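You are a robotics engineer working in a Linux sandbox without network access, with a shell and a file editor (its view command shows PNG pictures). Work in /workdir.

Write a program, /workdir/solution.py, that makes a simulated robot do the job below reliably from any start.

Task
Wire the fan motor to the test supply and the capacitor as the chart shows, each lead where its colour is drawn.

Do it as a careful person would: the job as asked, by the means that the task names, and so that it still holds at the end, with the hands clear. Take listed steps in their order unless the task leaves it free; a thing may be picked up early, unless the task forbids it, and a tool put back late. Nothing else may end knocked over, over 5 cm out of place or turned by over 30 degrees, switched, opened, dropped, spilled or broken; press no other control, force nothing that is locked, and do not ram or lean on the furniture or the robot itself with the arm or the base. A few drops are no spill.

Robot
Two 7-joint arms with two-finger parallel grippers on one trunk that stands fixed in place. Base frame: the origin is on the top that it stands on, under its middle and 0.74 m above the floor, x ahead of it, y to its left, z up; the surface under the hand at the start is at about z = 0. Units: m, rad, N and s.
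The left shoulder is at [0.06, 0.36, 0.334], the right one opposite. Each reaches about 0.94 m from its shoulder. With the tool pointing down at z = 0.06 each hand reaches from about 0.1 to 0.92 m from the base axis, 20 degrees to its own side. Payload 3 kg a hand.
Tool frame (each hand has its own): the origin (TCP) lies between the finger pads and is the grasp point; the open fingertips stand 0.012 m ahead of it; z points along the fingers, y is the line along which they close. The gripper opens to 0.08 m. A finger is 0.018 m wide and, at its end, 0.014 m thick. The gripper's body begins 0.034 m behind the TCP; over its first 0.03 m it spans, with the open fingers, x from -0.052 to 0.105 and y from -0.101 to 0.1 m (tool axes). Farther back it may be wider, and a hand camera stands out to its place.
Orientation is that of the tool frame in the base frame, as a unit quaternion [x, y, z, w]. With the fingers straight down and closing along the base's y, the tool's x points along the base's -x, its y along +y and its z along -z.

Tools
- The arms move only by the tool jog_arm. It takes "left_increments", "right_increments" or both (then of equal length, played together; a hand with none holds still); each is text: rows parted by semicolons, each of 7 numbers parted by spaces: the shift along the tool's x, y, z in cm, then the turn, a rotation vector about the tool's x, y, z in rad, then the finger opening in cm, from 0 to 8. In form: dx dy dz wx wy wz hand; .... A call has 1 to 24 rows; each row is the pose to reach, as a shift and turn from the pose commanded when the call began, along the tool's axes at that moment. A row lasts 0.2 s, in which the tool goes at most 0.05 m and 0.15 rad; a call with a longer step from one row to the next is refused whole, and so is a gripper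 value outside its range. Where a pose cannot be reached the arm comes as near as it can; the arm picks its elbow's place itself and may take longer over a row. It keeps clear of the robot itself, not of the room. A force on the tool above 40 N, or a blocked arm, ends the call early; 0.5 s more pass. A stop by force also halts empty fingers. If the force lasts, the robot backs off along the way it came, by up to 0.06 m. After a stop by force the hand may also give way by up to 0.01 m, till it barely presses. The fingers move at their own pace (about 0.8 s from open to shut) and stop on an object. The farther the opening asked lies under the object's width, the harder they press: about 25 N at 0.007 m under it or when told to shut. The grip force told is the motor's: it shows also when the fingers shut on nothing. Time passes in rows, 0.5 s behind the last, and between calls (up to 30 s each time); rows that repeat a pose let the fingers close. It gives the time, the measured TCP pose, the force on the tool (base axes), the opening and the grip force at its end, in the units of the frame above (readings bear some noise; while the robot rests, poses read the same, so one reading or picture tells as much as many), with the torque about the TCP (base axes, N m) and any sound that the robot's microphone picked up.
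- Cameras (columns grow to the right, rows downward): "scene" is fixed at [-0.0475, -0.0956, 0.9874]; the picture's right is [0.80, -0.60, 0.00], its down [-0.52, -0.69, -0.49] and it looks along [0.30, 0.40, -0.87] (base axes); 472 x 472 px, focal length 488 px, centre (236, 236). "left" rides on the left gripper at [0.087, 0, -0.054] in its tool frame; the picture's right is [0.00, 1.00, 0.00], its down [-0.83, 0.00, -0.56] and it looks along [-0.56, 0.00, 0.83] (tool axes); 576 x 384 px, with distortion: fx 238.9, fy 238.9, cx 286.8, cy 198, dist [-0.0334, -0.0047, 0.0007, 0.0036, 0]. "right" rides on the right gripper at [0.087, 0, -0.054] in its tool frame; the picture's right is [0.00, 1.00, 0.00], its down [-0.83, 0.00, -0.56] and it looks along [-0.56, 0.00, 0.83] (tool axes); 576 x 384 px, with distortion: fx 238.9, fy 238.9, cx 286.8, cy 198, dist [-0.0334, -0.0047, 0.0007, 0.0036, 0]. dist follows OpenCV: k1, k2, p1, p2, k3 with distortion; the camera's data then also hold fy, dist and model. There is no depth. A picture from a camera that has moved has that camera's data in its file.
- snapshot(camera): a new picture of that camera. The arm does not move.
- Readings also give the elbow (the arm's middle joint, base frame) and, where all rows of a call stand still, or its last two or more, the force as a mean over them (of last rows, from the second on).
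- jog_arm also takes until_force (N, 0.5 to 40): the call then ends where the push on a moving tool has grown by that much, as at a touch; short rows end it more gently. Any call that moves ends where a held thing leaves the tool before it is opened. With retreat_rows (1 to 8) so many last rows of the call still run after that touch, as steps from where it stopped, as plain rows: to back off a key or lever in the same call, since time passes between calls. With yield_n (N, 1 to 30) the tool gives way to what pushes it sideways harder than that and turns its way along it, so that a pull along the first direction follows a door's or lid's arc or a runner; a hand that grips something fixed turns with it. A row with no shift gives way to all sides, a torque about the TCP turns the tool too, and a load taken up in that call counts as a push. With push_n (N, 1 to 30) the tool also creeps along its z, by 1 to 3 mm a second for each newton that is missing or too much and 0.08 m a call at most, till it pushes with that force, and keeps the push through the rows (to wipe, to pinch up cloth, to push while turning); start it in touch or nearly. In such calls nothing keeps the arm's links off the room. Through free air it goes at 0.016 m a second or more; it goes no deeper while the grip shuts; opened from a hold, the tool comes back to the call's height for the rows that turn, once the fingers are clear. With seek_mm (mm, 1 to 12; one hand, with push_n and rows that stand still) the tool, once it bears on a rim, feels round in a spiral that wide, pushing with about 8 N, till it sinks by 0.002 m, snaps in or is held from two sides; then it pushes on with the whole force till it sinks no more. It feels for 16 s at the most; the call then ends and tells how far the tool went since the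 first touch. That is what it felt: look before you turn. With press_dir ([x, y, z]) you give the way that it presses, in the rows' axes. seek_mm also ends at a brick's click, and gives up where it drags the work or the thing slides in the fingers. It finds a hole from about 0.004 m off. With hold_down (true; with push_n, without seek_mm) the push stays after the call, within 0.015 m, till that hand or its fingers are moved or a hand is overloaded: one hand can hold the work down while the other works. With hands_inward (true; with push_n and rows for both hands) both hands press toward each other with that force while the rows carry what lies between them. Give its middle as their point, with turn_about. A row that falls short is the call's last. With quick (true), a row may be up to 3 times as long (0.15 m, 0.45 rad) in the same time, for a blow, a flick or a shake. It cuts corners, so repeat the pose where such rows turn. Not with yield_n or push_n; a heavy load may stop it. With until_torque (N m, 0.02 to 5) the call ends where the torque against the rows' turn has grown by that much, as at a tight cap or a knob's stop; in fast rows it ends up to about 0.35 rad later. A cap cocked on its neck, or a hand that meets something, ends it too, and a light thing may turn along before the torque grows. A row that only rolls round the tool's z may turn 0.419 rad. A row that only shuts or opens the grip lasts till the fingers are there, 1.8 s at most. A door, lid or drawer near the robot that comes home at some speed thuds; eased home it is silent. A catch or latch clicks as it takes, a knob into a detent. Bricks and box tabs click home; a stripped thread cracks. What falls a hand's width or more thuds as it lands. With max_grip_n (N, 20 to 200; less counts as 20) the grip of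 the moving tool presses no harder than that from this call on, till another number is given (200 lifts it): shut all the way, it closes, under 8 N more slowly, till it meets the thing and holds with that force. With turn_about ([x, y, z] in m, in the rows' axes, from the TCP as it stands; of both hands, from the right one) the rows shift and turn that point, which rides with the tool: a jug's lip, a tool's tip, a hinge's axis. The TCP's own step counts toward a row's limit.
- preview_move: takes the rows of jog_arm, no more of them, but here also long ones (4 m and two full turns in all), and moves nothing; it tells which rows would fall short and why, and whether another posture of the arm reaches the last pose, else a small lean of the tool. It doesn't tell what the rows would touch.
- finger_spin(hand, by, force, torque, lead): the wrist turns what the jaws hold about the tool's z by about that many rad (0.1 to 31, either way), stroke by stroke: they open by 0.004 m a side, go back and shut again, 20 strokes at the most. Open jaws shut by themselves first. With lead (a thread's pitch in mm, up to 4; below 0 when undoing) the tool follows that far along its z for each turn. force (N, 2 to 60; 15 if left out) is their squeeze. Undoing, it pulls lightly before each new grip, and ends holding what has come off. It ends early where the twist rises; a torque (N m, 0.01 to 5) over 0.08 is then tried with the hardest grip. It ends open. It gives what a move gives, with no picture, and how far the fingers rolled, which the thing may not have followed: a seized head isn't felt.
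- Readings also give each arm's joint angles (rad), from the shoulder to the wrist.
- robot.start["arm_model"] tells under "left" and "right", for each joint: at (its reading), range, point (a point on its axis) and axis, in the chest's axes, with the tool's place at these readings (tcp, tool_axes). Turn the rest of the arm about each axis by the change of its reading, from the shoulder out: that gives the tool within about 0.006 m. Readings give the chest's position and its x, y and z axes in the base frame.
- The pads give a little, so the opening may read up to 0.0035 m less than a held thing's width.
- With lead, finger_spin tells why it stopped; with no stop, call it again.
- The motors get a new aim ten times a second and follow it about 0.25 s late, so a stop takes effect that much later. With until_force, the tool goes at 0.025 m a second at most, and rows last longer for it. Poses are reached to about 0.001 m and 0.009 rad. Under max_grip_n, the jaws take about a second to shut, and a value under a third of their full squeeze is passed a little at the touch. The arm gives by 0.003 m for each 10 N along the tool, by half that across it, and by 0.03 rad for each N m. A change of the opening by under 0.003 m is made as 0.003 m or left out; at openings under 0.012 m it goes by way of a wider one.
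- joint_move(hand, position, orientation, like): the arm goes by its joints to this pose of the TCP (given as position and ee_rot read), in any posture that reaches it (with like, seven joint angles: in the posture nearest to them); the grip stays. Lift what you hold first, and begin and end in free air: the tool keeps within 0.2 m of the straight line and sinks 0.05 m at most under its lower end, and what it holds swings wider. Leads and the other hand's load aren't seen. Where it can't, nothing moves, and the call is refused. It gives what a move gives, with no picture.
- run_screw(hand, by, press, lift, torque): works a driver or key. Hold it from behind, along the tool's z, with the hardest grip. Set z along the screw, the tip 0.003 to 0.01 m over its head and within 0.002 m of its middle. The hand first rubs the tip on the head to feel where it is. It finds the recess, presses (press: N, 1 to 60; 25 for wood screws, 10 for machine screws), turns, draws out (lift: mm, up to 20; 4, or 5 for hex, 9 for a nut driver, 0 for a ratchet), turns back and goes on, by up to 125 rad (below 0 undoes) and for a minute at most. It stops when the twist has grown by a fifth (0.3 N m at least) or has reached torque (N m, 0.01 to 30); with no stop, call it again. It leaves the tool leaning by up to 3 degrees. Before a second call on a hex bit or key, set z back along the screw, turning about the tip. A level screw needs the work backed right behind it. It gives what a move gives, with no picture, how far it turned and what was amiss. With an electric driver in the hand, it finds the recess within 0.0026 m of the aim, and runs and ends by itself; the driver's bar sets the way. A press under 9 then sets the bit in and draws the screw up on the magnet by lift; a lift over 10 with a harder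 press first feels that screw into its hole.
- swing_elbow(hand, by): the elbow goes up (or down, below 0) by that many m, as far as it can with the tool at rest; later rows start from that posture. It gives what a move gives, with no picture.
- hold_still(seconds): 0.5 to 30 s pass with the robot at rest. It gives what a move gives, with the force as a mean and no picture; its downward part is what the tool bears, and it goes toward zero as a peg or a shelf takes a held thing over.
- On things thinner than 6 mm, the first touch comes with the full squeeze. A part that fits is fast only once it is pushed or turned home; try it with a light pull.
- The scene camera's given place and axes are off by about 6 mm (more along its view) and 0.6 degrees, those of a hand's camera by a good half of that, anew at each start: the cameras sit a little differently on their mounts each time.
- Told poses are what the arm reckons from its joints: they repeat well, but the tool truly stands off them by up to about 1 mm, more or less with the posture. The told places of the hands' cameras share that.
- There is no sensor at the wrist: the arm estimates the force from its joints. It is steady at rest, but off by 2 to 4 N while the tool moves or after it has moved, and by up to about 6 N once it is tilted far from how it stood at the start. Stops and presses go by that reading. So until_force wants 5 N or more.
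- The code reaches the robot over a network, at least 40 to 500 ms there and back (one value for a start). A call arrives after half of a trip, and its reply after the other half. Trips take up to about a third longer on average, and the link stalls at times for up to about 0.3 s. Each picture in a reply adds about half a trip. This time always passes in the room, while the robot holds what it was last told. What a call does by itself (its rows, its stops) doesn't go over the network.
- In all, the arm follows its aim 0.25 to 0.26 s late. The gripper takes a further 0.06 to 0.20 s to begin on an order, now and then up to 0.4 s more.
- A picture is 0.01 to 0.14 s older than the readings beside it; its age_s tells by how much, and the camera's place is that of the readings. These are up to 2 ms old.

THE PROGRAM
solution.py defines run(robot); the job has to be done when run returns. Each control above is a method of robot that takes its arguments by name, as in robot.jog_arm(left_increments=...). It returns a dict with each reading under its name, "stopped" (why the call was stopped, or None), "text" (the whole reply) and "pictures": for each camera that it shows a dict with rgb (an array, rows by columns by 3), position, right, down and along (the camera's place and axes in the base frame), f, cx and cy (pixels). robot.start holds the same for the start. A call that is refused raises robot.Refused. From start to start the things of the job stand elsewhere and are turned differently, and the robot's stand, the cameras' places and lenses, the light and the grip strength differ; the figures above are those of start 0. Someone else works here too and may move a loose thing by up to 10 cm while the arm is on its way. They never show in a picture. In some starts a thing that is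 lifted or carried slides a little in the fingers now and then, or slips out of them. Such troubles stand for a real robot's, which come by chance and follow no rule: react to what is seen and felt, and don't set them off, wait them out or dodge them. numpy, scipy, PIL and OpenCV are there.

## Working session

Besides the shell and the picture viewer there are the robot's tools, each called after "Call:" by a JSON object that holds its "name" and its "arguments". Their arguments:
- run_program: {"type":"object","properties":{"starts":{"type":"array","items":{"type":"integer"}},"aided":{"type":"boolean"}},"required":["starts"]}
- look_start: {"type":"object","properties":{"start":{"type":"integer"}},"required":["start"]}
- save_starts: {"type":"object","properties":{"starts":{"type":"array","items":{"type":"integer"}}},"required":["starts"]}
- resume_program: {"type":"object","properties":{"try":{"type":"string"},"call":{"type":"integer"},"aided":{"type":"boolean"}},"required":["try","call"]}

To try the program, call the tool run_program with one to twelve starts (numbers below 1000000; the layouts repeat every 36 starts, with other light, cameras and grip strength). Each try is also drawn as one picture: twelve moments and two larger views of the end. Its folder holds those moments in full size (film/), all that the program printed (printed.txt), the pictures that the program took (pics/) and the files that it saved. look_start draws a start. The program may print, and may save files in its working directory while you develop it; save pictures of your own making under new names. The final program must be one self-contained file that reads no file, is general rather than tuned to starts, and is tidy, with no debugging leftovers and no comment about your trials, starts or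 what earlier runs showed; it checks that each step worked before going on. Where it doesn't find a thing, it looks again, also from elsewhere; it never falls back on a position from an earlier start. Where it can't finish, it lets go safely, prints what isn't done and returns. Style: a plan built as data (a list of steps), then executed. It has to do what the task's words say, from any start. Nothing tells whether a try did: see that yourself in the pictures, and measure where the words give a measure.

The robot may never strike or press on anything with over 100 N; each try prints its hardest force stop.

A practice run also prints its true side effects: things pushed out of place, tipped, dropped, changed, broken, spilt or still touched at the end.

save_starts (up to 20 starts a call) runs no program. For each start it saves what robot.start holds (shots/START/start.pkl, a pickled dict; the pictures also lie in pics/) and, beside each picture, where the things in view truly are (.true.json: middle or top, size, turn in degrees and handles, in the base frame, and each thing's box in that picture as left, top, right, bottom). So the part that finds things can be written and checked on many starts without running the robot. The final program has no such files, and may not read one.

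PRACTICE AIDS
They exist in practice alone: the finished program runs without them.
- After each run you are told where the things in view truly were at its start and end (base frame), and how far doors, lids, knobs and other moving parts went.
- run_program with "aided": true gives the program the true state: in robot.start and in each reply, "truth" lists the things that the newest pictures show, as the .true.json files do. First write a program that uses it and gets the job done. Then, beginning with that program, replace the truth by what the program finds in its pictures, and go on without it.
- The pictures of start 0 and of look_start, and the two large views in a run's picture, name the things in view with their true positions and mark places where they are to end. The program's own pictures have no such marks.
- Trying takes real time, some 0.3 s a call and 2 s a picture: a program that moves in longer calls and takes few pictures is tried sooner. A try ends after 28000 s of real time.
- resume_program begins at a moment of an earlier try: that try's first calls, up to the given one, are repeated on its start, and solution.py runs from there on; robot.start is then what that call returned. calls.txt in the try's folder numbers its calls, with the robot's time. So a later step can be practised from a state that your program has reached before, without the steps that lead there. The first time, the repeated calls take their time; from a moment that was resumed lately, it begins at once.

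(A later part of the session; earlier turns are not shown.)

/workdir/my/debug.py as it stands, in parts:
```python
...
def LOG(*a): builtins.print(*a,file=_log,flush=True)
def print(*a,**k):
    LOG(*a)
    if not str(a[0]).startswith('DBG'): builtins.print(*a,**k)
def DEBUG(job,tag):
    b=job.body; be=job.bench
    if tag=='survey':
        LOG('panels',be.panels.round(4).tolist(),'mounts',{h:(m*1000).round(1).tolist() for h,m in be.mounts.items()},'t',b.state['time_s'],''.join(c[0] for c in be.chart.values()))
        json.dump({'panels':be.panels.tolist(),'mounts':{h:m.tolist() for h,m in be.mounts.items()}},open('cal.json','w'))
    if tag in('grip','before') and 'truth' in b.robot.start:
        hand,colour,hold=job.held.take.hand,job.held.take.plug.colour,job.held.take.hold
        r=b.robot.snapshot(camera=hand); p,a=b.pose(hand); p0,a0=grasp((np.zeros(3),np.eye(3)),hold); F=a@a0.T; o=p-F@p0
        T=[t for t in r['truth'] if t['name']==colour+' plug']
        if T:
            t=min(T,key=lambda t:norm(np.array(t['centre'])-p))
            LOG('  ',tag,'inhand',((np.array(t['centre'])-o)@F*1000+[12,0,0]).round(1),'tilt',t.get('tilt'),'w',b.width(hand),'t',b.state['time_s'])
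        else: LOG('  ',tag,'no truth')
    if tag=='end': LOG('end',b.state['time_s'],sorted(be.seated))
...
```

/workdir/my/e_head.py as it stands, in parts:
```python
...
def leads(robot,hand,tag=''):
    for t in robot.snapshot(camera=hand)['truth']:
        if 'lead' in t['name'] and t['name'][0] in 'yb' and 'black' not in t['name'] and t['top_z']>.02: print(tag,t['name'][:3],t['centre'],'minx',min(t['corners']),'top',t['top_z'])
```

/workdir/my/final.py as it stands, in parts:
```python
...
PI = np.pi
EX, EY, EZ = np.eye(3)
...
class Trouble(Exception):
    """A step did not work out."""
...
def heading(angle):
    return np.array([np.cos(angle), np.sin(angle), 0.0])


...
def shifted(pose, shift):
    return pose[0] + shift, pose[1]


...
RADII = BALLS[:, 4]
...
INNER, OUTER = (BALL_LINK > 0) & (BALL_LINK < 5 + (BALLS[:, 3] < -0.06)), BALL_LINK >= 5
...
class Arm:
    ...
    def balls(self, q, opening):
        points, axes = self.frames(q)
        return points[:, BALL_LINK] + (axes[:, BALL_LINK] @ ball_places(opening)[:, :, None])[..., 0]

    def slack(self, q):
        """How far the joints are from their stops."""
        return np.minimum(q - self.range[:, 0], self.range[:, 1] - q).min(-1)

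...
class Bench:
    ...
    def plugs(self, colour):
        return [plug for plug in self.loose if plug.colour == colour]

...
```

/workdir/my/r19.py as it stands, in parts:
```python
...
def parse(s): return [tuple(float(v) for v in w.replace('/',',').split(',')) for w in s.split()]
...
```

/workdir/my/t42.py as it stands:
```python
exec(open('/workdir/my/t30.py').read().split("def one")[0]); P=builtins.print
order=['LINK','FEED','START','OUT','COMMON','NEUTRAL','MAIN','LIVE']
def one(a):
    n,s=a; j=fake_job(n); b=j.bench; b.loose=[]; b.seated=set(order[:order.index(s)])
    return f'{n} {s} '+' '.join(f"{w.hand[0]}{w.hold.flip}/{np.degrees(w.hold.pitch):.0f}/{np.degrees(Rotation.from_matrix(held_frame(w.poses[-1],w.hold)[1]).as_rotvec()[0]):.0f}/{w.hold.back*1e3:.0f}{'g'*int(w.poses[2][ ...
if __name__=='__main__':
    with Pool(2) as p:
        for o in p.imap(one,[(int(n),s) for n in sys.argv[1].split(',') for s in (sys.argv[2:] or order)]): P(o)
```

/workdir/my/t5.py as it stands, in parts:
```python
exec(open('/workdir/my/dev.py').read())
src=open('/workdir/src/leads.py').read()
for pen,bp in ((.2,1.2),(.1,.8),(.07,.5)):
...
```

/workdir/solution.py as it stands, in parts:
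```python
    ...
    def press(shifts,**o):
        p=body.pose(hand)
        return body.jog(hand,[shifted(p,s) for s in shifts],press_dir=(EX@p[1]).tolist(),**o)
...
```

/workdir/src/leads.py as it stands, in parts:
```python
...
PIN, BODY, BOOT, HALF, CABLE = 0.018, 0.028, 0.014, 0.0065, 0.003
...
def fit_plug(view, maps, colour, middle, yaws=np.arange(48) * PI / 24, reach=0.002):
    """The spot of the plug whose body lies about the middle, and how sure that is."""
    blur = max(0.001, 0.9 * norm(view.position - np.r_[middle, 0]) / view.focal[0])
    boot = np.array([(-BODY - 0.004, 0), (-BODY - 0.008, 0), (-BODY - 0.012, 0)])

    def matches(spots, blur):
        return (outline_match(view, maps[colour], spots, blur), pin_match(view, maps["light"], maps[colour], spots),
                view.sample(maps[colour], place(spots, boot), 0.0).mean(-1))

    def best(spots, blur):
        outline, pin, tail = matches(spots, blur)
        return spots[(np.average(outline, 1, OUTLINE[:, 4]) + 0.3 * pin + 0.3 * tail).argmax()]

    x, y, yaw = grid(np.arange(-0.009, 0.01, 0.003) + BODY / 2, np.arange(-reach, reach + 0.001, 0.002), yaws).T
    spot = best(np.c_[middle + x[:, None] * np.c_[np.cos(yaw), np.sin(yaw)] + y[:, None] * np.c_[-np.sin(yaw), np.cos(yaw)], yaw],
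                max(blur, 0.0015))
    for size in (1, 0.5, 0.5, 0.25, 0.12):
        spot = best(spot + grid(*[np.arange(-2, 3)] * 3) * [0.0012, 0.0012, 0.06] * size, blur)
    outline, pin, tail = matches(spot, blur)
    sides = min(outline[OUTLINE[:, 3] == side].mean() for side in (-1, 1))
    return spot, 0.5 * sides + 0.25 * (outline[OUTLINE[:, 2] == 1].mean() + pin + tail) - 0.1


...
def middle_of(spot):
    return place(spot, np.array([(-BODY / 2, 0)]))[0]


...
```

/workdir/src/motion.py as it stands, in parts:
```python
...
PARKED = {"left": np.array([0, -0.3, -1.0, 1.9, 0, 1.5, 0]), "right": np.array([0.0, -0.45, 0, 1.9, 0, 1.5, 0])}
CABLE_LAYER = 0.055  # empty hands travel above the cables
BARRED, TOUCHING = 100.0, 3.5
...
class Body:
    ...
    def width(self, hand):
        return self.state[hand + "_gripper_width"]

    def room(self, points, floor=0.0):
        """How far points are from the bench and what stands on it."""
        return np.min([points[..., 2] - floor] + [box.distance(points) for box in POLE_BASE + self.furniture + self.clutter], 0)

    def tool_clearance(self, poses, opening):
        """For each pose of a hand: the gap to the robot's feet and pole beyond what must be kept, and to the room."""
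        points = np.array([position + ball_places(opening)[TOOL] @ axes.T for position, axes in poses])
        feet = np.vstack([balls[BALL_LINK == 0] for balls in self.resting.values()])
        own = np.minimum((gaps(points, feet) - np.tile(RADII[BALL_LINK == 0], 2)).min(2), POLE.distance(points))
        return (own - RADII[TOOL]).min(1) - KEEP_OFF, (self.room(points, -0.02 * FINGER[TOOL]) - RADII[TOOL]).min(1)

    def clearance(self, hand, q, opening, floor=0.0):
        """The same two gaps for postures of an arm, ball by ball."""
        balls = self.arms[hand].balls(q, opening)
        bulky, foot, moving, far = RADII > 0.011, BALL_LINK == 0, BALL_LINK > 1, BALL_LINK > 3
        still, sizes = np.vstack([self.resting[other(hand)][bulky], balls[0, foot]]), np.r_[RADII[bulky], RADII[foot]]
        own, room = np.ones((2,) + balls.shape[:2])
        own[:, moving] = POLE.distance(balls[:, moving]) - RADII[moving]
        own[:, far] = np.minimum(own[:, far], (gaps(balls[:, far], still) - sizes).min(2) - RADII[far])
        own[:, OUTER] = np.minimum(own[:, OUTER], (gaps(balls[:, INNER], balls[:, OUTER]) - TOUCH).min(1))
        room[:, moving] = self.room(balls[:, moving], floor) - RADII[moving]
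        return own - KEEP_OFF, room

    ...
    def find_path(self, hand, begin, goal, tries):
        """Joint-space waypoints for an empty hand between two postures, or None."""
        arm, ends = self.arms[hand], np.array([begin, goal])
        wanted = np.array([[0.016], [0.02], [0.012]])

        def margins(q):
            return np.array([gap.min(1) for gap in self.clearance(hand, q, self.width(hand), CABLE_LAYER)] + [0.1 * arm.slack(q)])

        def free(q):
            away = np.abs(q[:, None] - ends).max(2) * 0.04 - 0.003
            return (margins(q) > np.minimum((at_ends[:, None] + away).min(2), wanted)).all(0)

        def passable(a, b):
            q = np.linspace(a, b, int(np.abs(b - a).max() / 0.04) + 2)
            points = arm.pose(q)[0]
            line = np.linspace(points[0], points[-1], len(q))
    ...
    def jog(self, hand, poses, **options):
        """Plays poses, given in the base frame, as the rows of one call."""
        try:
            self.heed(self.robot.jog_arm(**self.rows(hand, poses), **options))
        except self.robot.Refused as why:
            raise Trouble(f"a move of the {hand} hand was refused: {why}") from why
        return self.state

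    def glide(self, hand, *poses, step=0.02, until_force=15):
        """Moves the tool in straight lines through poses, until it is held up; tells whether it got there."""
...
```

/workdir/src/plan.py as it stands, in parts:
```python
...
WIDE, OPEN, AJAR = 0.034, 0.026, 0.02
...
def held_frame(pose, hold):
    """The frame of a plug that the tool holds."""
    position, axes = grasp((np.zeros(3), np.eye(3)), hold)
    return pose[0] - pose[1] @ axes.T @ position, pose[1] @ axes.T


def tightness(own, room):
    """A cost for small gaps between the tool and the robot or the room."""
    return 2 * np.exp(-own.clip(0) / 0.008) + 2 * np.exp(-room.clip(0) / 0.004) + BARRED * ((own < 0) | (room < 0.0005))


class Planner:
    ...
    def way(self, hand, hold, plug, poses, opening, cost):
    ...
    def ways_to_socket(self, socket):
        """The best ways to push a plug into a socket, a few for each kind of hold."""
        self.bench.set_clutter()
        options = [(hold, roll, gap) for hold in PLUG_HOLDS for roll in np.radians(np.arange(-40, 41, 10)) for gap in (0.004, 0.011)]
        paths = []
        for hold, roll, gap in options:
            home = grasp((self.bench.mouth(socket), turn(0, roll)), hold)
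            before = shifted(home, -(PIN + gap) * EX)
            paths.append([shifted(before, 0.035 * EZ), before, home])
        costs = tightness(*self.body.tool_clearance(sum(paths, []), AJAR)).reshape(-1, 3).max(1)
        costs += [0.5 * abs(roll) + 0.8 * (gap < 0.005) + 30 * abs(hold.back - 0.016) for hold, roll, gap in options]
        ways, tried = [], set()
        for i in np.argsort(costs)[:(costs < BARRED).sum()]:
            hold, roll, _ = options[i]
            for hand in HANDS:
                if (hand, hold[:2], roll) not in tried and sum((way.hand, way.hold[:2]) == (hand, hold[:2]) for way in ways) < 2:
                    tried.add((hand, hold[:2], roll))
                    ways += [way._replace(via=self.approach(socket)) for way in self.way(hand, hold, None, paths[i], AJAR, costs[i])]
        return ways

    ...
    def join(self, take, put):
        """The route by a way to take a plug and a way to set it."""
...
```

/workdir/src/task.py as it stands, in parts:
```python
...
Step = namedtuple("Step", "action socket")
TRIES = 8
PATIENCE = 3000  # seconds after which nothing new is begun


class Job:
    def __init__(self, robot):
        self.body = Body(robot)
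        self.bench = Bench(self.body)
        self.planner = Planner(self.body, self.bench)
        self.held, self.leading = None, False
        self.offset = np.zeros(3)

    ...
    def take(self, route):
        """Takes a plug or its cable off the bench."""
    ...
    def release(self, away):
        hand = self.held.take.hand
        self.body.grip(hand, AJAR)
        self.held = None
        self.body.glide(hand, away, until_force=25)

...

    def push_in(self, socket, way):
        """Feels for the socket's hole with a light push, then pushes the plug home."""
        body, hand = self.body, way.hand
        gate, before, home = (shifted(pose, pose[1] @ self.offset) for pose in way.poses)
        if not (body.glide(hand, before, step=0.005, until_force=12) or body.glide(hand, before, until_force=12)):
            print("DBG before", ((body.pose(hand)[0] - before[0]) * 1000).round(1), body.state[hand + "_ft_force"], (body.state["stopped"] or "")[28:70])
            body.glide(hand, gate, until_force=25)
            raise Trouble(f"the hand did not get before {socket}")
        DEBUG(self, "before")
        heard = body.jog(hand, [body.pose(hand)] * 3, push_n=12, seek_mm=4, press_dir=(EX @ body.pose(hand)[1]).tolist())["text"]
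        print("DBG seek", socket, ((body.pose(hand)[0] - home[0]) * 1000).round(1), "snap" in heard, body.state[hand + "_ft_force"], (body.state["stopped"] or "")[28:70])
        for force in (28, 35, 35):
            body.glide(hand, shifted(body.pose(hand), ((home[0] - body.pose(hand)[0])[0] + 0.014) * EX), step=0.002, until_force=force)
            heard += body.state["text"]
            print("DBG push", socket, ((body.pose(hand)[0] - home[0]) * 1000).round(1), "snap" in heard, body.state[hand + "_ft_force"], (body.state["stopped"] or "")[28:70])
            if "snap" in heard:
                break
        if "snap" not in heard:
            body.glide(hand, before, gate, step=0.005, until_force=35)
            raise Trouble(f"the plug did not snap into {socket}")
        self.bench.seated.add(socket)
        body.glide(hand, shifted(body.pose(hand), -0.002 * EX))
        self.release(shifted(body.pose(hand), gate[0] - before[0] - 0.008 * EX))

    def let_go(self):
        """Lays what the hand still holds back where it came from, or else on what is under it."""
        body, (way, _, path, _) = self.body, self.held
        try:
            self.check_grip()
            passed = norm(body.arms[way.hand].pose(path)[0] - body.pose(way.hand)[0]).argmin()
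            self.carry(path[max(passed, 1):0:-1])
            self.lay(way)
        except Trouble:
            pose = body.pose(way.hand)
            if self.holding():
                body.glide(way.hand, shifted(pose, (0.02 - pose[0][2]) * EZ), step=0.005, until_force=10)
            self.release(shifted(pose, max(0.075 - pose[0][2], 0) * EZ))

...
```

```bash
cd /workdir; cp -r src bak/src_042; python - <<'E'
import re
def sub(f,a,b,n=1):
    s=open(f).read(); assert s.count(a)>=1,(f,a); open(f,'w').write(s.replace(a,b) if n==0 else s.replace(a,b,n))
m='src/motion.py'
sub(m,"def clearance(self, hand, q, opening, floor=0.0):","def clearance(self, hand, q, opening):")
sub(m,"self.room(balls[:, moving], floor) - RADII[moving]","self.room(balls[:, moving]) - RADII[moving]")
sub(m,"""        wanted = np.array([[0.016], [0.02], [0.012]])

        def margins(q):
            return np.array([gap.min(1) for gap in self.clearance(hand, q, self.width(hand), CABLE_LAYER)] + [0.1 * arm.slack(q)])
""","""        wanted = np.array([[0.016], [0.02], [CABLE_LAYER], [0.012]])

        def margins(q):
            heights = (arm.balls(q, self.width(hand))[..., 2] - RADII)[:, OUTER]
            return np.array([gap.min(1) for gap in (*self.clearance(hand, q, self.width(hand)), heights)] + [0.1 * arm.slack(q)])
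""")
sub(m,"CABLE_LAYER = 0.055","CABLE_LAYER = 0.075")
l='src/leads.py'
sub(l,"""    return spot, 0.5 * sides + 0.25""","""    slant = (view.position - middle_of(spot)) @ heading(spot[2]) / (view.position[2] - HALF)
    spot = spot + heading(spot[2]) * (0.0012 + 0.003 * np.clip(slant, -1, 0.7))  # the shaded end face shows little colour
    return spot, 0.5 * sides + 0.25""")
p='src/plan.py'
sub(p,"""        costs = tightness(*self.body.tool_clearance(sum(paths, []), AJAR)).reshape(-1, 3).max(1)
""","""        passed = [pose for gate, before, home in paths for pose in (gate, before, shifted(home, 0.002 * EX))]
        costs = tightness(*self.body.tool_clearance(passed, AJAR)).reshape(-1, 3).max(1)
""")
t='src/task.py'
s=open(t).read()
a=s.index("    def push_in(self"); b=s.index("    def let_go(self")
s=s[:a]+'''    def press(self, shifts, force, **options):
        """Pushes a plug that has not yet snapped in, while the hand makes small shifts; gives how far it went in."""
        body, hand = self.body, self.held.take.hand
        pose = body.pose(hand)
        if not self.snapped:
            reply = body.jog(hand, [shifted(pose, shift) for shift in shifts], push_n=force, press_dir=(EX @ pose[1]).tolist(), **options)
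            self.snapped = "snap" in reply["text"]
            DEBUG(self, f"press{force}")
        return (body.pose(hand)[0] - pose[0])[0]

    def find_hole(self, hand, before, home, up):
        """Feels for the hole with a light push, if need be a little lower and higher; gives how deep the pin sank, or None."""
        body = self.body
        for rise in (0, -0.006, 0.005):
            starts = [shifted(before, rise * up - back * EX) for back in (0, 0.004, 0.004)]
            if any(body.glide(hand, start, step=0.005, until_force=14) for start in starts):
                DEBUG(self, "before")
                self.press(STILL[:3], 12, seek_mm=4)
                if self.snapped or "sank" in (body.state["stopped"] or ""):
                    sunk = body.state.get(f"the {hand} tool went since the first touch", [PIN])[0]
                    return max(sunk, 0.004) if self.snapped or (body.pose(hand)[0] - home[0])[0] < 0.004 else None
                body.glide(hand, shifted(body.pose(hand), -0.004 * EX), until_force=30)
        return None

    def push_home(self, hand, depth, home, up):
        """Pushes till the plug snaps in. One that sits askew in the fingers jams at first, and is levered straight."""
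        body = self.body
        depth += self.press(STILL, 28)
        high = (body.pose(hand)[0] - home[0]) @ up
        steps = 2 + round(abs(high) / 0.002)
        for sense, count in ((-np.sign(high), steps), (np.sign(high), steps + 3)):
            for _ in range(count):
                if depth < 0.01 and -sense * up @ body.state[hand + "_ft_force"] < 20:
                    depth += self.press(STILL[:6] + 0.002 * sense * up, 14)
        self.press(STILL, 28)
        phases = np.linspace(0, 2 * PI, 21)[1:, None]
        for _ in range(2):
            self.press(0.0012 * (np.sin(phases) * up + np.sin(2 * phases) * np.cross(up, EX)), 30)

    def push_in(self, socket, way):
        """Seats the held plug and lets go of it."""
        body, hand = self.body, way.hand
        gate, before, home = (shifted(pose, pose[1] @ self.offset) for pose in way.poses)
        up, self.snapped = held_frame(home, way.hold)[1][:, 2], False
        DEBUG(self, home)
        depth = self.find_hole(hand, before, home, up)
        if depth:
            self.push_home(hand, depth, home, up)
        if not self.snapped:
            body.glide(hand, shifted(body.pose(hand), (before[0] - body.pose(hand)[0]) * EX), before, gate, step=0.005, until_force=35)
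            raise Trouble(f"the plug did not snap into {socket}")
        self.bench.seated.add(socket)
        body.glide(hand, shifted(body.pose(hand), -0.002 * EX))
        self.release(shifted(body.pose(hand), gate[0] - before[0] - 0.008 * EX))

'''+s[b:]
s=s.replace("self.held, self.leading = None, False","self.held, self.leading, self.snapped = None, False, False")
s=s.replace("TRIES = 8\n","TRIES = 8\nSTILL = np.zeros((8, 3))\n")
open(t,'w').write(s)
d='my/debug.py'
sub(d,"    if tag=='survey':","""    if isinstance(tag,tuple): job.home=tag; return
    if tag.startswith('press'):
        h=job.held.take.hand; s=b.state
        LOG('DBG p'+tag[5:],((b.pose(h)[0]-job.home[0])*1000).round(1),'SNAP' if job.snapped else str(np.round(s[h+'_ft_force']).astype(int)),*(['sunk%.1f'%(1000*s.get(f'the {h} tool went since the first touch',[0])[0]),'' if s['stopped'] else 'MISS'] if tag=='press12' else [(s['stopped'] or '')[28:60]]))
    if tag=='survey':""")
E
cat > my/build.py <<'E'
import re,ast,sys
HEAD='''"""Wires the fan motor to the test supply and the capacitor as the chart shows.

The hand cameras find the sockets, read the chart and find the loose plugs. A plan of steps then seats the plugs one by
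one. Each is taken, carried on a route that lays its lead clear of the robot, and pushed in until it snaps.
"""
'''
raw=''.join(open(f'/workdir/src/{f}.py').read() for f in ('core','motion','vision','leads','panels','bench','plan','task'))
s=''.join(l for l in raw.splitlines(True) if 'DBG' not in l and 'DEBUG(' not in l)
s=HEAD+s; ast.parse(s); open('/workdir/my/final.py','w').write(s); print(len(s.splitlines()),'lines; longest',max(map(len,s.splitlines())))
if sys.argv[1:]==['dev']: open('/workdir/solution.py','w').write(HEAD+raw+open('/workdir/my/debug.py').read())
if sys.argv[1:]==['final']: open('/workdir/solution.py','w').write(s)
E
export OMP_NUM_THREADS=1; python my/build.py dev; python my/t40.py; python my/t42.py 3,2 | cut -c1-260
```

```text
1702 lines; longest 155
120
-3 -1 L 7 along -0.3±3.6 side 0.1±0.5  by colour [np.float64(1.6), np.float64(-8.5), None, np.float64(-1.8)]
-3 -1 R 5 along -0.2±0.8 side 1.0±0.8  by colour [None, None, np.float64(-0.2), None]
-1 -0.6 L 14 along 0.9±0.9 side -0.3±0.8  by colour [np.float64(1.4), np.float64(-0.1), np.float64(0.4), None]
-1 -0.6 R 1 along -2.0±0.0 side 0.5±0.0  by colour [None, None, np.float64(-2.0), None]
-0.6 -0.2 L 1 along -1.0±0.0 side -0.9±0.0  by colour [None, None, np.float64(-1.0), None]
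-0.2 0.1 L 11 along -0.7±0.7 side -0.1±0.6  by colour [None, np.float64(-0.1), np.float64(-1.1), None]
0.1 0.4 L 43 along 0.0±0.7 side 0.3±0.7  by colour [np.float64(0.3), np.float64(0.2), np.float64(-0.4), np.float64(-0.2)]
0.1 0.4 R 3 along 0.5±0.3 side -0.9±1.0  by colour [None, None, np.float64(0.5), None]
0.4 2 L 1 along -1.5±0.0 side -0.0±0.0  by colour [None, None, np.float64(-1.5), None]
0.4 2 R 34 along 0.4±0.8 side -0.5±1.0  by colour [None, None, np.float64(0.5), np.float64(0.4)]
3 LINK l0/18/-20/16:1.2 l0/10/-20/20:1.5 l0/5/-10/24:1.5 l0/25/-30/16:1.9 l1/20/-20/20:2.1 l0/31/-30/12:2.3 l0/0/-10/24:2.3 l0/10/-10/20:2.3 l0/25/-20/12:2.3 l0/5/-20/20:2.6 l0/18/-30/24:3.0 l1/35/-30/12:3.2 l1/20/-30/24:3.3 l0/31/-20/12g:3.9 l0/0/0/24:5.5 l1/
3 FEED r0/25/30/16:1.8 l0/10/20/20:1.9 r0/31/30/16:2.1 r0/18/30/24:2.1 l0/10/10/24:2.1 r1/35/40/16:2.2 l0/18/20/16:2.5 r1/20/40/16:2.5 l0/5/20/24:2.5 r0/31/40/20:2.6 l0/5/10/24:2.6 r0/5/20/24:2.9 r1/35/30/12:3.2 r0/25/40/24:3.5 r0/10/20/20:3.8 r0/10/10/24:3.8
3 START l1/0/40/20g:5.5 r1/0/20/24g:5.7 l1/6/-10/20:6.0 r1/6/20/16g:6.4
3 OUT l0/10/10/20:1.0 r1/12/20/20:1.5 r1/20/20/16:1.6 r0/18/30/20:1.6 r1/20/30/20:1.6 r1/12/30/20:1.6 l0/18/10/16:1.7 r1/6/20/24:1.7 l0/5/40/24:1.7 r0/25/30/20:1.8 r1/6/30/24:1.8 r0/18/40/20:1.8 l1/12/20/20:1.9 r0/5/30/24:1.9 r0/31/30/16:2.0 l0/10/20/20:2.0
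3 COMMON l0/25/-10/16:0.6 l0/31/-10/16:0.6 l1/35/-10/16:0.7 l1/20/-10/20:0.7 l0/10/0/24:0.7 l0/5/0/24:1.3 l0/18/0/20:2.4 l0/0/10/24:2.5 l0/5/10/24:2.8 l1/20/0/20:2.9 l0/18/10/20:3.1 l0/10/10/24:3.3 l1/35/0/16:3.3 l0/25/0/20:4.0 l0/31/0/16:4.0
3 NEUTRAL l1/35/0/16:0.3 l0/31/0/24:0.7 l1/35/-10/16:0.9 l1/20/0/16:1.2 l0/31/-10/24:1.4 l1/20/-10/16:2.1
3 MAIN l0/5/0/24:1.9 l0/10/-10/16:2.0 l0/18/-10/16:2.4 l0/5/-10/24:2.5 l1/20/-10/16:2.8 l0/25/-10/16:3.7 l0/31/-10/20:4.3 l1/35/-10/16:5.3
3 LIVE l1/35/-20/16:0.4 l1/35/-10/16:0.6 l1/20/-40/20:0.7 l0/31/-10/24:0.9 l0/31/0/24:1.1 l1/12/-40/16:1.1 l1/20/0/16:1.3
2 LINK l1/20/-30/24g:5.1 r1/0/20/24g:6.9
2 FEED l0/10/10/24:1.1 l0/18/10/20:1.7 r0/25/30/16:1.9 r0/18/30/24:2.1 r0/31/20/16:2.2 l0/10/0/24:2.3 l0/5/0/24:2.4 r0/10/10/24:2.7 r1/20/40/16:2.7 r1/35/30/16:2.8 l1/20/40/16:3.0 r1/0/-20/24:3.1 r1/35/10/16:3.1 r0/10/0/24:3.3 r0/25/20/20:3.3 r0/0/-20/24:3.9
2 START r1/0/40/16g:4.8 r1/6/40/12g:7.1
2 OUT l0/5/40/24:1.3 l0/10/10/20:1.3 l0/18/0/16:1.3 l1/6/30/24:1.4 l0/5/30/24:1.4 r1/12/20/20:1.5 l1/12/30/20:1.5 r1/20/20/20:1.6 r1/12/30/20:1.6 l0/0/40/24:1.7 r1/6/20/24:1.7 r1/6/30/24:1.8 l0/25/0/16:1.9 r0/5/30/24:1.9 r1/20/30/20:1.9 l1/20/30/20:1.9
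2 COMMON l0/10/-10/20:1.1 l0/5/-10/24:1.7 l0/5/0/24:2.0 l1/35/-20/12:2.1 l0/31/-40/24:2.1 l0/18/-10/16:2.1 l1/20/-10/16:2.6 l0/31/-30/24:2.8 l1/35/-30/16:3.1 l0/25/-10/16:4.6
2 NEUTRAL l1/35/-10/16:0.6 l1/35/0/16:0.8 l0/31/-10/24:1.0 l0/31/0/24:1.3 l1/20/0/16:1.4 l1/20/-10/16:1.9
2 MAIN l0/5/-10/24:4.1 l0/10/-10/16:5.5
2 LIVE l1/35/-20/16:0.7 l1/20/-40/20:0.7 l0/31/0/24:0.8 l1/35/-10/16:1.0 l1/12/-40/16:1.1 l1/20/0/16:1.1 l0/31/-10/24:1.5
```

```bash
cd /workdir; export OMP_NUM_THREADS=1; time python my/t30.py 11 5 25 7 2>&1 | cut -c1-220
```

```text
11 LIN r1/0/20:13 | STA r1/0/40:9 | MAI l0/5/-10s:11 8s
5 STA r1/0/20:10 | COM l1/20/-10:3 | MAI l0/10/-10:4 9s
25 COM l1/35/-20s:8 | MAI l0/5/-10s:11 12s
7 LIN l1/20/-20s:11 | STA r1/0/20:10 27s
real	0m36.665s
user	0m52.144s
sys	0m3.768s
```

```bash
cd /workdir; cat my/t30.py
```

```text
exec(open('/workdir/my/dev.py').read())
from multiprocessing import Pool
import builtins
def print(*a): pass
def desc(r): 
    h=r.take.hold; roll=np.degrees(Rotation.from_matrix(held_frame(r.put.poses[-1],h)[1]).as_rotvec()[0])
    return f"{r.take.hand[0]}{h.flip}/{np.degrees(h.pitch):.0f}"+(f"/{roll:.0f}" if not r.put.plug else '')+('c' if h.site else 's' if r.take.opening==WIDE else '')+f":{r.cost:.0f}"
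def best(j,H,s):
    pl=j.planner; puts=pl.ways_to_socket(s)
    if not puts: return 'NOPUT'
    r=pl.route_to_socket(H,puts)
    if r: return desc(r)
    r=pl.route_to_stage(H,puts); return 'STAGE '+desc(r) if r else 'NONE'
def one(n):
    j=fake_job(n); b=j.bench; pl=j.planner; out=[]; t=time.time(); hd=lambda s:sorted(b.plugs(CHART[s]),key=b.leads_the_way,reverse=True)
    for pair in (('LINK','START'),('COMMON','MAIN')):
        P=hd(pair[1])
        if P and min(p.spot[0] for p in P)<b.panels[1,0]-.02:
            r=next(filter(None,(pl.route_aside(x,PANEL_OF[b.partner(pair[1])]) for x in P)),None); out.append('aside '+(desc(r) if r else 'NONE'))
            if r: H=r.put.plug; b.loose=[p for p in b.loose if p.colour!=H.colour]+[H,H._replace(spot=H.spot-.25*heading(H.spot[2]))]; b.moved[H.colour]=H.spot,True
        for s in pair:
            P=hd(s)
            if len(P)==2: out.append(f"{s[:3]} {best(j,P[0],s)}")
            b.loose=[p for p in b.loose if p.colour!=CHART[s]]; b.seated|={s,b.partner(s)}
    return f'{n} '+' | '.join(out)+f' {time.time()-t:.0f}s'
if __name__=='__main__':
    with Pool(2) as p:
        for o in p.imap(one,[int(a) for a in sys.argv[1:]] or range(36)): builtins.print(o,flush=True)
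```

Call:
{"name": "run_program", "arguments": {"starts": [1,5,7,8,9,11,12,14,15,17,21,25], "aided": true}}

```text
start 1: the program ran to its end; ended at 1120 s after 436 calls; force stops 0; side effects: none; picture: runs/043_start1/film.png
truly, at the start (base frame, m): black patch lead middle [0.101, 0.829, 0.003]; black plug middle [0.025, 0.738, 0.007], turned 157.0 degrees; black plug middle [0.117, 0.707, 0.007], turned 173.0 degrees; red patch lead middle [0.125, 0.795, 0.004]; red plug middle [0.184, 0.69, 0.007], turned -141.0 degrees; red plug middle [0.217, 0.736, 0.007], turned -139.0 degrees; yellow patch lead middle [0.171, 0.14, 0.003]; yellow plug middle [0.088, 0.217, 0.007], turned 34.0 degrees; yellow plug middle [0.131, 0.246, 0.007], turned 34.0 degrees; blue patch lead middle [0.378, -0.011, 0.003]; blue plug middle [0.298, 0.071, 0.007], turned 31.0 degrees; blue plug middle [0.342, 0.098, 0.007], turned 31.0 degrees
truly, at the end (base frame, m): black patch lead middle [0.191, 0.622, 0.019]; black plug middle [0.248, 0.55, 0.042], turned 90.0 degrees; black plug middle [0.248, 0.625, 0.042], turned -69.0 degrees; red patch lead middle [0.169, 0.612, 0.029]; red plug middle [0.248, 0.51, 0.042], turned 90.0 degrees; red plug middle [0.248, 0.665, 0.042], turned 90.0 degrees; yellow patch lead middle [0.219, 0.356, 0.024]; yellow plug middle [0.248, 0.245, 0.042], turned -90.0 degrees; yellow plug middle [0.247, 0.47, 0.042], turned -90.0 degrees; blue patch lead middle [0.198, 0.316, 0.019]; blue plug middle [0.248, 0.205, 0.042], turned -90.0 degrees; blue plug middle [0.248, 0.43, 0.042], turned -90.0 degrees
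the fingers did not get down to the yellow lead
the fingers did not get down to the yellow lead
the fingers did not get down to the yellow lead
All four leads are plugged in as the chart shows.

start 5: the program ran to its end; ended at 887 s after 357 calls; force stops 1, the hardest at 40 N; side effects: none; picture: runs/043_start5/film.png
truly, at the start (base frame, m): black patch lead middle [0.111, 0.849, 0.003]; black plug middle [0.102, 0.735, 0.007], turned -171.0 degrees; black plug middle [0.154, 0.744, 0.007], turned -171.0 degrees; red patch lead middle [0.399, 0.865, 0.003]; red plug middle [0.39, 0.751, 0.007], turned -171.0 degrees; red plug middle [0.442, 0.759, 0.007], turned -171.0 degrees; blue patch lead middle [0.264, -0.008, 0.003]; blue plug middle [0.3, 0.1, 0.007], turned -32.0 degrees; blue plug middle [0.344, 0.073, 0.007], turned -32.0 degrees
truly, at the end (base frame, m): black patch lead middle [0.142, 0.584, 0.019]; black plug middle [0.248, 0.55, 0.042], turned -90.0 degrees; black plug middle [0.248, 0.625, 0.042], turned -90.0 degrees; red patch lead middle [0.145, 0.585, 0.022]; red plug middle [0.248, 0.51, 0.042], turned -90.0 degrees; red plug middle [0.248, 0.665, 0.042], turned -90.0 degrees; yellow patch lead middle [0.22, 0.357, 0.025]; yellow plug middle [0.248, 0.245, 0.042], turned -90.0 degrees; yellow plug middle [0.247, 0.47, 0.042], turned -90.0 degrees; blue patch lead middle [0.209, 0.319, 0.018]; blue plug middle [0.248, 0.205, 0.042], turned -91.0 degrees; blue plug middle [0.248, 0.43, 0.042], turned -90.0 degrees
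the plug did not snap into LIVE
All four leads are plugged in as the chart shows.

start 7: the program ran to its end; ended at 751 s after 296 calls; force stops 0; side effects: none; picture: runs/043_start7/film.png
truly, at the start (base frame, m): black patch lead middle [0.17, 0.741, 0.003]; red patch lead middle [0.347, 0.89, 0.003]; yellow patch lead middle [0.145, -0.023, 0.003]; yellow plug middle [0.133, 0.09, 0.007], turned -7.0 degrees; yellow plug middle [0.185, 0.084, 0.007], turned -7.0 degrees; blue patch lead middle [0.288, 0.008, 0.003]; blue plug middle [0.3, 0.121, 0.007], turned -19.0 degrees; blue plug middle [0.349, 0.104, 0.007], turned -19.0 degrees
truly, at the end (base frame, m): black patch lead middle [0.141, 0.585, 0.019]; black plug middle [0.248, 0.55, 0.042], turned -90.0 degrees; black plug middle [0.248, 0.625, 0.042], turned -90.0 degrees; red patch lead middle [0.145, 0.585, 0.022]; red plug middle [0.248, 0.51, 0.042], turned -90.0 degrees; red plug middle [0.248, 0.665, 0.042], turned -90.0 degrees; yellow patch lead middle [0.22, 0.357, 0.02]; yellow plug middle [0.248, 0.245, 0.042], turned -90.0 degrees; yellow plug middle [0.248, 0.47, 0.042], turned -90.0 degrees; blue patch lead middle [0.206, 0.319, 0.018]; blue plug middle [0.248, 0.205, 0.042], turned -91.0 degrees; blue plug middle [0.248, 0.43, 0.042], turned -90.0 degrees
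All four leads are plugged in as the chart shows.

start 8: the program ran to its end; ended at 943 s after 336 calls; force stops 1, the hardest at 42 N; side effects: none; picture: runs/043_start8/film.png
truly, at the start (base frame, m): black patch lead middle [0.199, 0.724, 0.003]; black plug middle [0.127, 0.636, 0.007], turned 154.0 degrees; black plug middle [0.173, 0.613, 0.007], turned 154.0 degrees; red patch lead middle [0.332, 0.898, 0.003]; red plug middle [0.311, 0.786, 0.007], turned -178.0 degrees; red plug middle [0.363, 0.788, 0.007], turned -178.0 degrees; yellow patch lead middle [0.241, -0.013, 0.003]; yellow plug middle [0.161, 0.067, 0.007], turned 32.0 degrees; yellow plug middle [0.205, 0.095, 0.007], turned 32.0 degrees; blue patch lead middle [0.368, -0.001, 0.003]; blue plug middle [0.329, 0.106, 0.007], turned 7.0 degrees; blue plug middle [0.381, 0.112, 0.007], turned 7.0 degrees
truly, at the end (base frame, m): black patch lead middle [0.142, 0.584, 0.019]; black plug middle [0.248, 0.55, 0.042], turned -90.0 degrees; black plug middle [0.248, 0.625, 0.042], turned -90.0 degrees; red patch lead middle [0.145, 0.584, 0.022]; red plug middle [0.248, 0.51, 0.042], turned -90.0 degrees; red plug middle [0.248, 0.665, 0.042], turned -89.0 degrees; yellow patch lead middle [0.22, 0.357, 0.02]; yellow plug middle [0.248, 0.245, 0.042], turned -90.0 degrees; yellow plug middle [0.247, 0.47, 0.042], turned -90.0 degrees; blue patch lead middle [0.205, 0.319, 0.018]; blue plug middle [0.248, 0.205, 0.042], turned -91.0 degrees; blue plug middle [0.248, 0.43, 0.042], turned -90.0 degrees
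All four leads are plugged in as the chart shows.

start 9: the program ran to its end; ended at 889 s after 355 calls; force stops 0; side effects: none; picture: runs/043_start9/film.png
truly, at the start (base frame, m): black patch lead middle [0.247, 0.79, 0.003]; red patch lead middle [0.36, 0.88, 0.003]; red plug middle [0.331, 0.77, 0.007], turned 179.0 degrees; red plug middle [0.383, 0.769, 0.007], turned 179.0 degrees; yellow patch lead middle [0.193, -0.01, 0.003]; blue patch lead middle [0.164, 0.116, 0.003]
truly, at the end (base frame, m): black patch lead middle [0.141, 0.584, 0.019]; black plug middle [0.248, 0.55, 0.042], turned -90.0 degrees; black plug middle [0.248, 0.625, 0.042], turned -90.0 degrees; red patch lead middle [0.144, 0.585, 0.022]; red plug middle [0.248, 0.51, 0.042], turned -90.0 degrees; red plug middle [0.248, 0.665, 0.042], turned -90.0 degrees; yellow patch lead middle [0.223, 0.358, 0.022]; yellow plug middle [0.248, 0.245, 0.042], turned -90.0 degrees; yellow plug middle [0.248, 0.47, 0.042], turned -90.0 degrees; blue patch lead middle [0.208, 0.321, 0.019]; blue plug middle [0.248, 0.205, 0.042], turned -91.0 degrees; blue plug middle [0.248, 0.43, 0.042], turned -90.0 degrees
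All four leads are plugged in as the chart shows.

start 11: the program ran to its end; ended at 1761 s after 668 calls; force stops 1, the hardest at 46 N; side effects: none; picture: runs/043_start11/film.png
truly, at the start (base frame, m): black patch lead middle [0.243, 0.85, 0.003]; red patch lead middle [0.392, 0.786, 0.003]; red plug middle [0.393, 0.672, 0.007], turned -166.0 degrees; red plug middle [0.443, 0.684, 0.007], turned -166.0 degrees; yellow patch lead middle [0.107, 0.019, 0.003]; yellow plug middle [0.053, 0.119, 0.007], turned 15.0 degrees; yellow plug middle [0.103, 0.133, 0.007], turned 16.0 degrees; blue patch lead middle [0.295, -0.067, 0.003]; blue plug middle [0.292, 0.047, 0.007], turned -12.0 degrees; blue plug middle [0.343, 0.037, 0.007], turned -12.0 degrees
truly, at the end (base frame, m): black patch lead middle [0.141, 0.533, 0.02]; black plug middle [0.248, 0.5, 0.042], turned -90.0 degrees; black plug middle [0.248, 0.575, 0.042], turned -90.0 degrees; red plug middle [0.16, 0.661, 0.008], turned -90.0 degrees; red plug middle [0.149, 0.801, 0.007], turned -53.0 degrees; yellow patch lead middle [0.217, 0.311, 0.024]; yellow plug middle [0.248, 0.195, 0.042], turned -90.0 degrees; yellow plug middle [0.248, 0.42, 0.042], turned -90.0 degrees; blue patch lead middle [0.209, 0.228, 0.04]; blue plug middle [0.248, 0.155, 0.042], turned -90.0 degrees; blue plug middle [0.243, 0.379, 0.042], turned -88.0 degrees
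the plug did not snap into LINK
the plug did not snap into LINK
the plug did not snap into START
the left hand was held up on its way
the left hand was held up on its way
the right hand was held up on its way
the right hand was held up on its way
the right hand was held up on its way
the left hand was held up on its way
the left hand was held up on its way
Not wired: LIVE, MAIN, START

start 12: the program ran to its end; ended at 929 s after 375 calls; force stops 0; side effects: none; picture: runs/043_start12/film.png
truly, at the start (base frame, m): red patch lead middle [0.405, 0.846, 0.003]; red plug middle [0.326, 0.764, 0.007], turned 150.0 degrees; red plug middle [0.371, 0.738, 0.007], turned 149.0 degrees; yellow patch lead middle [0.131, 0.097, 0.003]; yellow plug middle [0.166, 0.206, 0.007], turned -31.0 degrees; yellow plug middle [0.211, 0.179, 0.007], turned -31.0 degrees; blue patch lead middle [0.418, -0.016, 0.003]; blue plug middle [0.369, 0.087, 0.007], turned 12.0 degrees; blue plug middle [0.42, 0.098, 0.007], turned 12.0 degrees
truly, at the end (base frame, m): black patch lead middle [0.142, 0.583, 0.019]; black plug middle [0.248, 0.55, 0.042], turned -90.0 degrees; black plug middle [0.248, 0.625, 0.042], turned -90.0 degrees; red patch lead middle [0.145, 0.584, 0.022]; red plug middle [0.248, 0.51, 0.042], turned -90.0 degrees; red plug middle [0.248, 0.665, 0.042], turned -89.0 degrees; yellow patch lead middle [0.221, 0.357, 0.027]; yellow plug middle [0.248, 0.245, 0.042], turned -90.0 degrees; yellow plug middle [0.248, 0.47, 0.042], turned -90.0 degrees; blue patch lead middle [0.212, 0.32, 0.02]; blue plug middle [0.248, 0.205, 0.042], turned -91.0 degrees; blue plug middle [0.248, 0.43, 0.042], turned -90.0 degrees
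the plug did not snap into LIVE
the plug did not snap into LIVE
All four leads are plugged in as the chart shows.

start 14: the program ran to its end; ended at 915 s after 329 calls; force stops 1, the hardest at 59 N; side effects: none; picture: runs/043_start14/film.png
truly, at the start (base frame, m): black patch lead middle [0.22, 0.863, 0.003]; black plug middle [0.146, 0.777, 0.007], turned 153.0 degrees; black plug middle [0.192, 0.753, 0.007], turned 153.0 degrees; red patch lead middle [0.313, 0.893, 0.003]; red plug middle [0.326, 0.78, 0.007], turned -160.0 degrees; red plug middle [0.375, 0.798, 0.007], turned -160.0 degrees; yellow patch lead middle [0.101, 0.096, 0.003]; blue patch lead middle [0.317, -0.042, 0.003]; blue plug middle [0.319, 0.072, 0.007], turned -14.0 degrees; blue plug middle [0.369, 0.06, 0.007], turned -14.0 degrees
truly, at the end (base frame, m): black patch lead middle [0.141, 0.587, 0.019]; black plug middle [0.248, 0.55, 0.042], turned -90.0 degrees; black plug middle [0.248, 0.625, 0.042], turned -90.0 degrees; red patch lead middle [0.144, 0.585, 0.023]; red plug middle [0.248, 0.51, 0.042], turned -90.0 degrees; red plug middle [0.248, 0.665, 0.042], turned -90.0 degrees; yellow patch lead middle [0.221, 0.358, 0.021]; yellow plug middle [0.247, 0.245, 0.042], turned -90.0 degrees; yellow plug middle [0.248, 0.47, 0.042], turned -90.0 degrees; blue patch lead middle [0.21, 0.319, 0.019]; blue plug middle [0.248, 0.205, 0.042], turned -91.0 degrees; blue plug middle [0.248, 0.43, 0.042], turned -90.0 degrees
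the right arm was stopped: stopped (right hand): the force on the tool passed its limit at 59 N (the readings are from after the stop); the commanded pose is now the measured one
the right hand was held up on its way
All four leads are plugged in as the chart shows.

start 15: the program ran to its end; ended at 925 s after 347 calls; force stops 0; side effects: none; picture: runs/043_start15/film.png
truly, at the start (base frame, m): black patch lead middle [0.098, 0.857, 0.003]; black plug middle [0.125, 0.746, 0.007], turned -179.0 degrees; red patch lead middle [0.292, 0.845, 0.003]; yellow patch lead middle [0.131, -0.028, 0.003]; yellow plug middle [0.17, 0.079, 0.007], turned -33.0 degrees; yellow plug middle [0.214, 0.051, 0.007], turned -33.0 degrees; blue patch lead middle [0.42, 0.027, 0.003]; blue plug middle [0.343, 0.111, 0.007], turned 30.0 degrees; blue plug middle [0.388, 0.136, 0.007], turned 30.0 degrees
truly, at the end (base frame, m): black patch lead middle [0.141, 0.587, 0.019]; black plug middle [0.248, 0.55, 0.042], turned -90.0 degrees; black plug middle [0.248, 0.625, 0.042], turned -90.0 degrees; red patch lead middle [0.144, 0.585, 0.023]; red plug middle [0.248, 0.51, 0.042], turned -90.0 degrees; red plug middle [0.248, 0.665, 0.042], turned -89.0 degrees; yellow patch lead middle [0.221, 0.357, 0.019]; yellow plug middle [0.248, 0.245, 0.042], turned -90.0 degrees; yellow plug middle [0.248, 0.47, 0.042], turned -90.0 degrees; blue patch lead middle [0.201, 0.321, 0.019]; blue plug middle [0.248, 0.205, 0.042], turned -91.0 degrees; blue plug middle [0.248, 0.43, 0.042], turned -90.0 degrees
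All four leads are plugged in as the chart shows.

start 17: the program ran to its end; ended at 930 s after 343 calls; force stops 1, the hardest at 53 N; side effects: none; picture: runs/043_start17/film.png
truly, at the start (base frame, m): black patch lead middle [0.225, 0.859, 0.003]; black plug middle [0.169, 0.759, 0.007], turned 164.0 degrees; black plug middle [0.219, 0.745, 0.007], turned 164.0 degrees; red patch lead middle [0.311, 0.869, 0.003]; red plug middle [0.297, 0.756, 0.007], turned -174.0 degrees; red plug middle [0.348, 0.761, 0.007], turned -174.0 degrees; yellow patch lead middle [0.142, 0.101, 0.003]; yellow plug middle [0.06, 0.179, 0.007], turned 33.0 degrees; yellow plug middle [0.103, 0.208, 0.007], turned 33.0 degrees; blue patch lead middle [0.475, 0.049, 0.003]; blue plug middle [0.438, 0.157, 0.007], turned 32.0 degrees
truly, at the end (base frame, m): black patch lead middle [0.141, 0.584, 0.019]; black plug middle [0.248, 0.55, 0.042], turned -90.0 degrees; black plug middle [0.248, 0.625, 0.042], turned -90.0 degrees; red patch lead middle [0.144, 0.585, 0.022]; red plug middle [0.247, 0.51, 0.042], turned -90.0 degrees; red plug middle [0.248, 0.665, 0.042], turned -89.0 degrees; yellow patch lead middle [0.221, 0.358, 0.021]; yellow plug middle [0.248, 0.245, 0.042], turned -90.0 degrees; yellow plug middle [0.248, 0.47, 0.042], turned -90.0 degrees; blue patch lead middle [0.214, 0.319, 0.019]; blue plug middle [0.248, 0.205, 0.042], turned -91.0 degrees; blue plug middle [0.248, 0.43, 0.042], turned -90.0 degrees
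the right arm was stopped: stopped (right hand): the force on the tool passed its limit at 53 N (the readings are from after the stop); the commanded pose is now the measured one
the right hand was held up on its way
All four leads are plugged in as the chart shows.

start 21: the program ran to its end; ended at 1018 s after 390 calls; force stops 0; side effects: none; picture: runs/043_start21/film.png
truly, at the start (base frame, m): black patch lead middle [0.102, 0.857, 0.003]; black plug middle [0.106, 0.743, 0.007], turned -165.0 degrees; black plug middle [0.156, 0.757, 0.007], turned -165.0 degrees; red patch lead middle [0.252, 0.852, 0.003]; red plug middle [0.218, 0.743, 0.007], turned 176.0 degrees; red plug middle [0.27, 0.739, 0.007], turned 176.0 degrees; yellow patch lead middle [0.157, 0.087, 0.003]; blue patch lead middle [0.387, -0.018, 0.003]; blue plug middle [0.367, 0.094, 0.007], turned -3.0 degrees; blue plug middle [0.419, 0.091, 0.007], turned -3.0 degrees
truly, at the end (base frame, m): black patch lead middle [0.142, 0.583, 0.019]; black plug middle [0.248, 0.55, 0.042], turned -90.0 degrees; black plug middle [0.248, 0.625, 0.042], turned -90.0 degrees; red patch lead middle [0.145, 0.584, 0.022]; red plug middle [0.248, 0.51, 0.042], turned -90.0 degrees; red plug middle [0.248, 0.665, 0.042], turned -89.0 degrees; yellow patch lead middle [0.219, 0.357, 0.026]; yellow plug middle [0.248, 0.245, 0.042], turned -90.0 degrees; yellow plug middle [0.248, 0.47, 0.042], turned -90.0 degrees; blue patch lead middle [0.209, 0.32, 0.019]; blue plug middle [0.248, 0.205, 0.042], turned -91.0 degrees; blue plug middle [0.248, 0.43, 0.042], turned -90.0 degrees
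the fingers did not get down to the yellow lead
the fingers did not get down to the yellow lead
All four leads are plugged in as the chart shows.

start 25: the program ran to its end; ended at 1084 s after 384 calls; force stops 0; side effects: none; picture: runs/043_start25/film.png
truly, at the start (base frame, m): black patch lead middle [0.189, 0.694, 0.003]; black plug middle [0.156, 0.586, 0.007], turned 176.0 degrees; black plug middle [0.208, 0.582, 0.007], turned 176.0 degrees; red patch lead middle [0.342, 0.816, 0.003]; red plug middle [0.309, 0.707, 0.007], turned 176.0 degrees; red plug middle [0.361, 0.704, 0.007], turned 176.0 degrees; yellow patch lead middle [0.247, -0.04, 0.003]; blue patch lead middle [0.338, -0.076, 0.004]
truly, at the end (base frame, m): black patch lead middle [0.142, 0.532, 0.019]; black plug middle [0.248, 0.5, 0.042], turned -90.0 degrees; black plug middle [0.248, 0.575, 0.042], turned -90.0 degrees; red patch lead middle [0.144, 0.536, 0.022]; red plug middle [0.247, 0.46, 0.042], turned -90.0 degrees; red plug middle [0.248, 0.615, 0.042], turned -90.0 degrees; yellow patch lead middle [0.208, 0.307, 0.016]; yellow plug middle [0.248, 0.195, 0.042], turned -90.0 degrees; yellow plug middle [0.248, 0.42, 0.042], turned -90.0 degrees; blue patch lead middle [0.197, 0.269, 0.016]; blue plug middle [0.246, 0.155, 0.042], turned -90.0 degrees; blue plug middle [0.248, 0.38, 0.042], turned -90.0 degrees
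the plug did not snap into COMMON
All four leads are plugged in as the chart shows.
```

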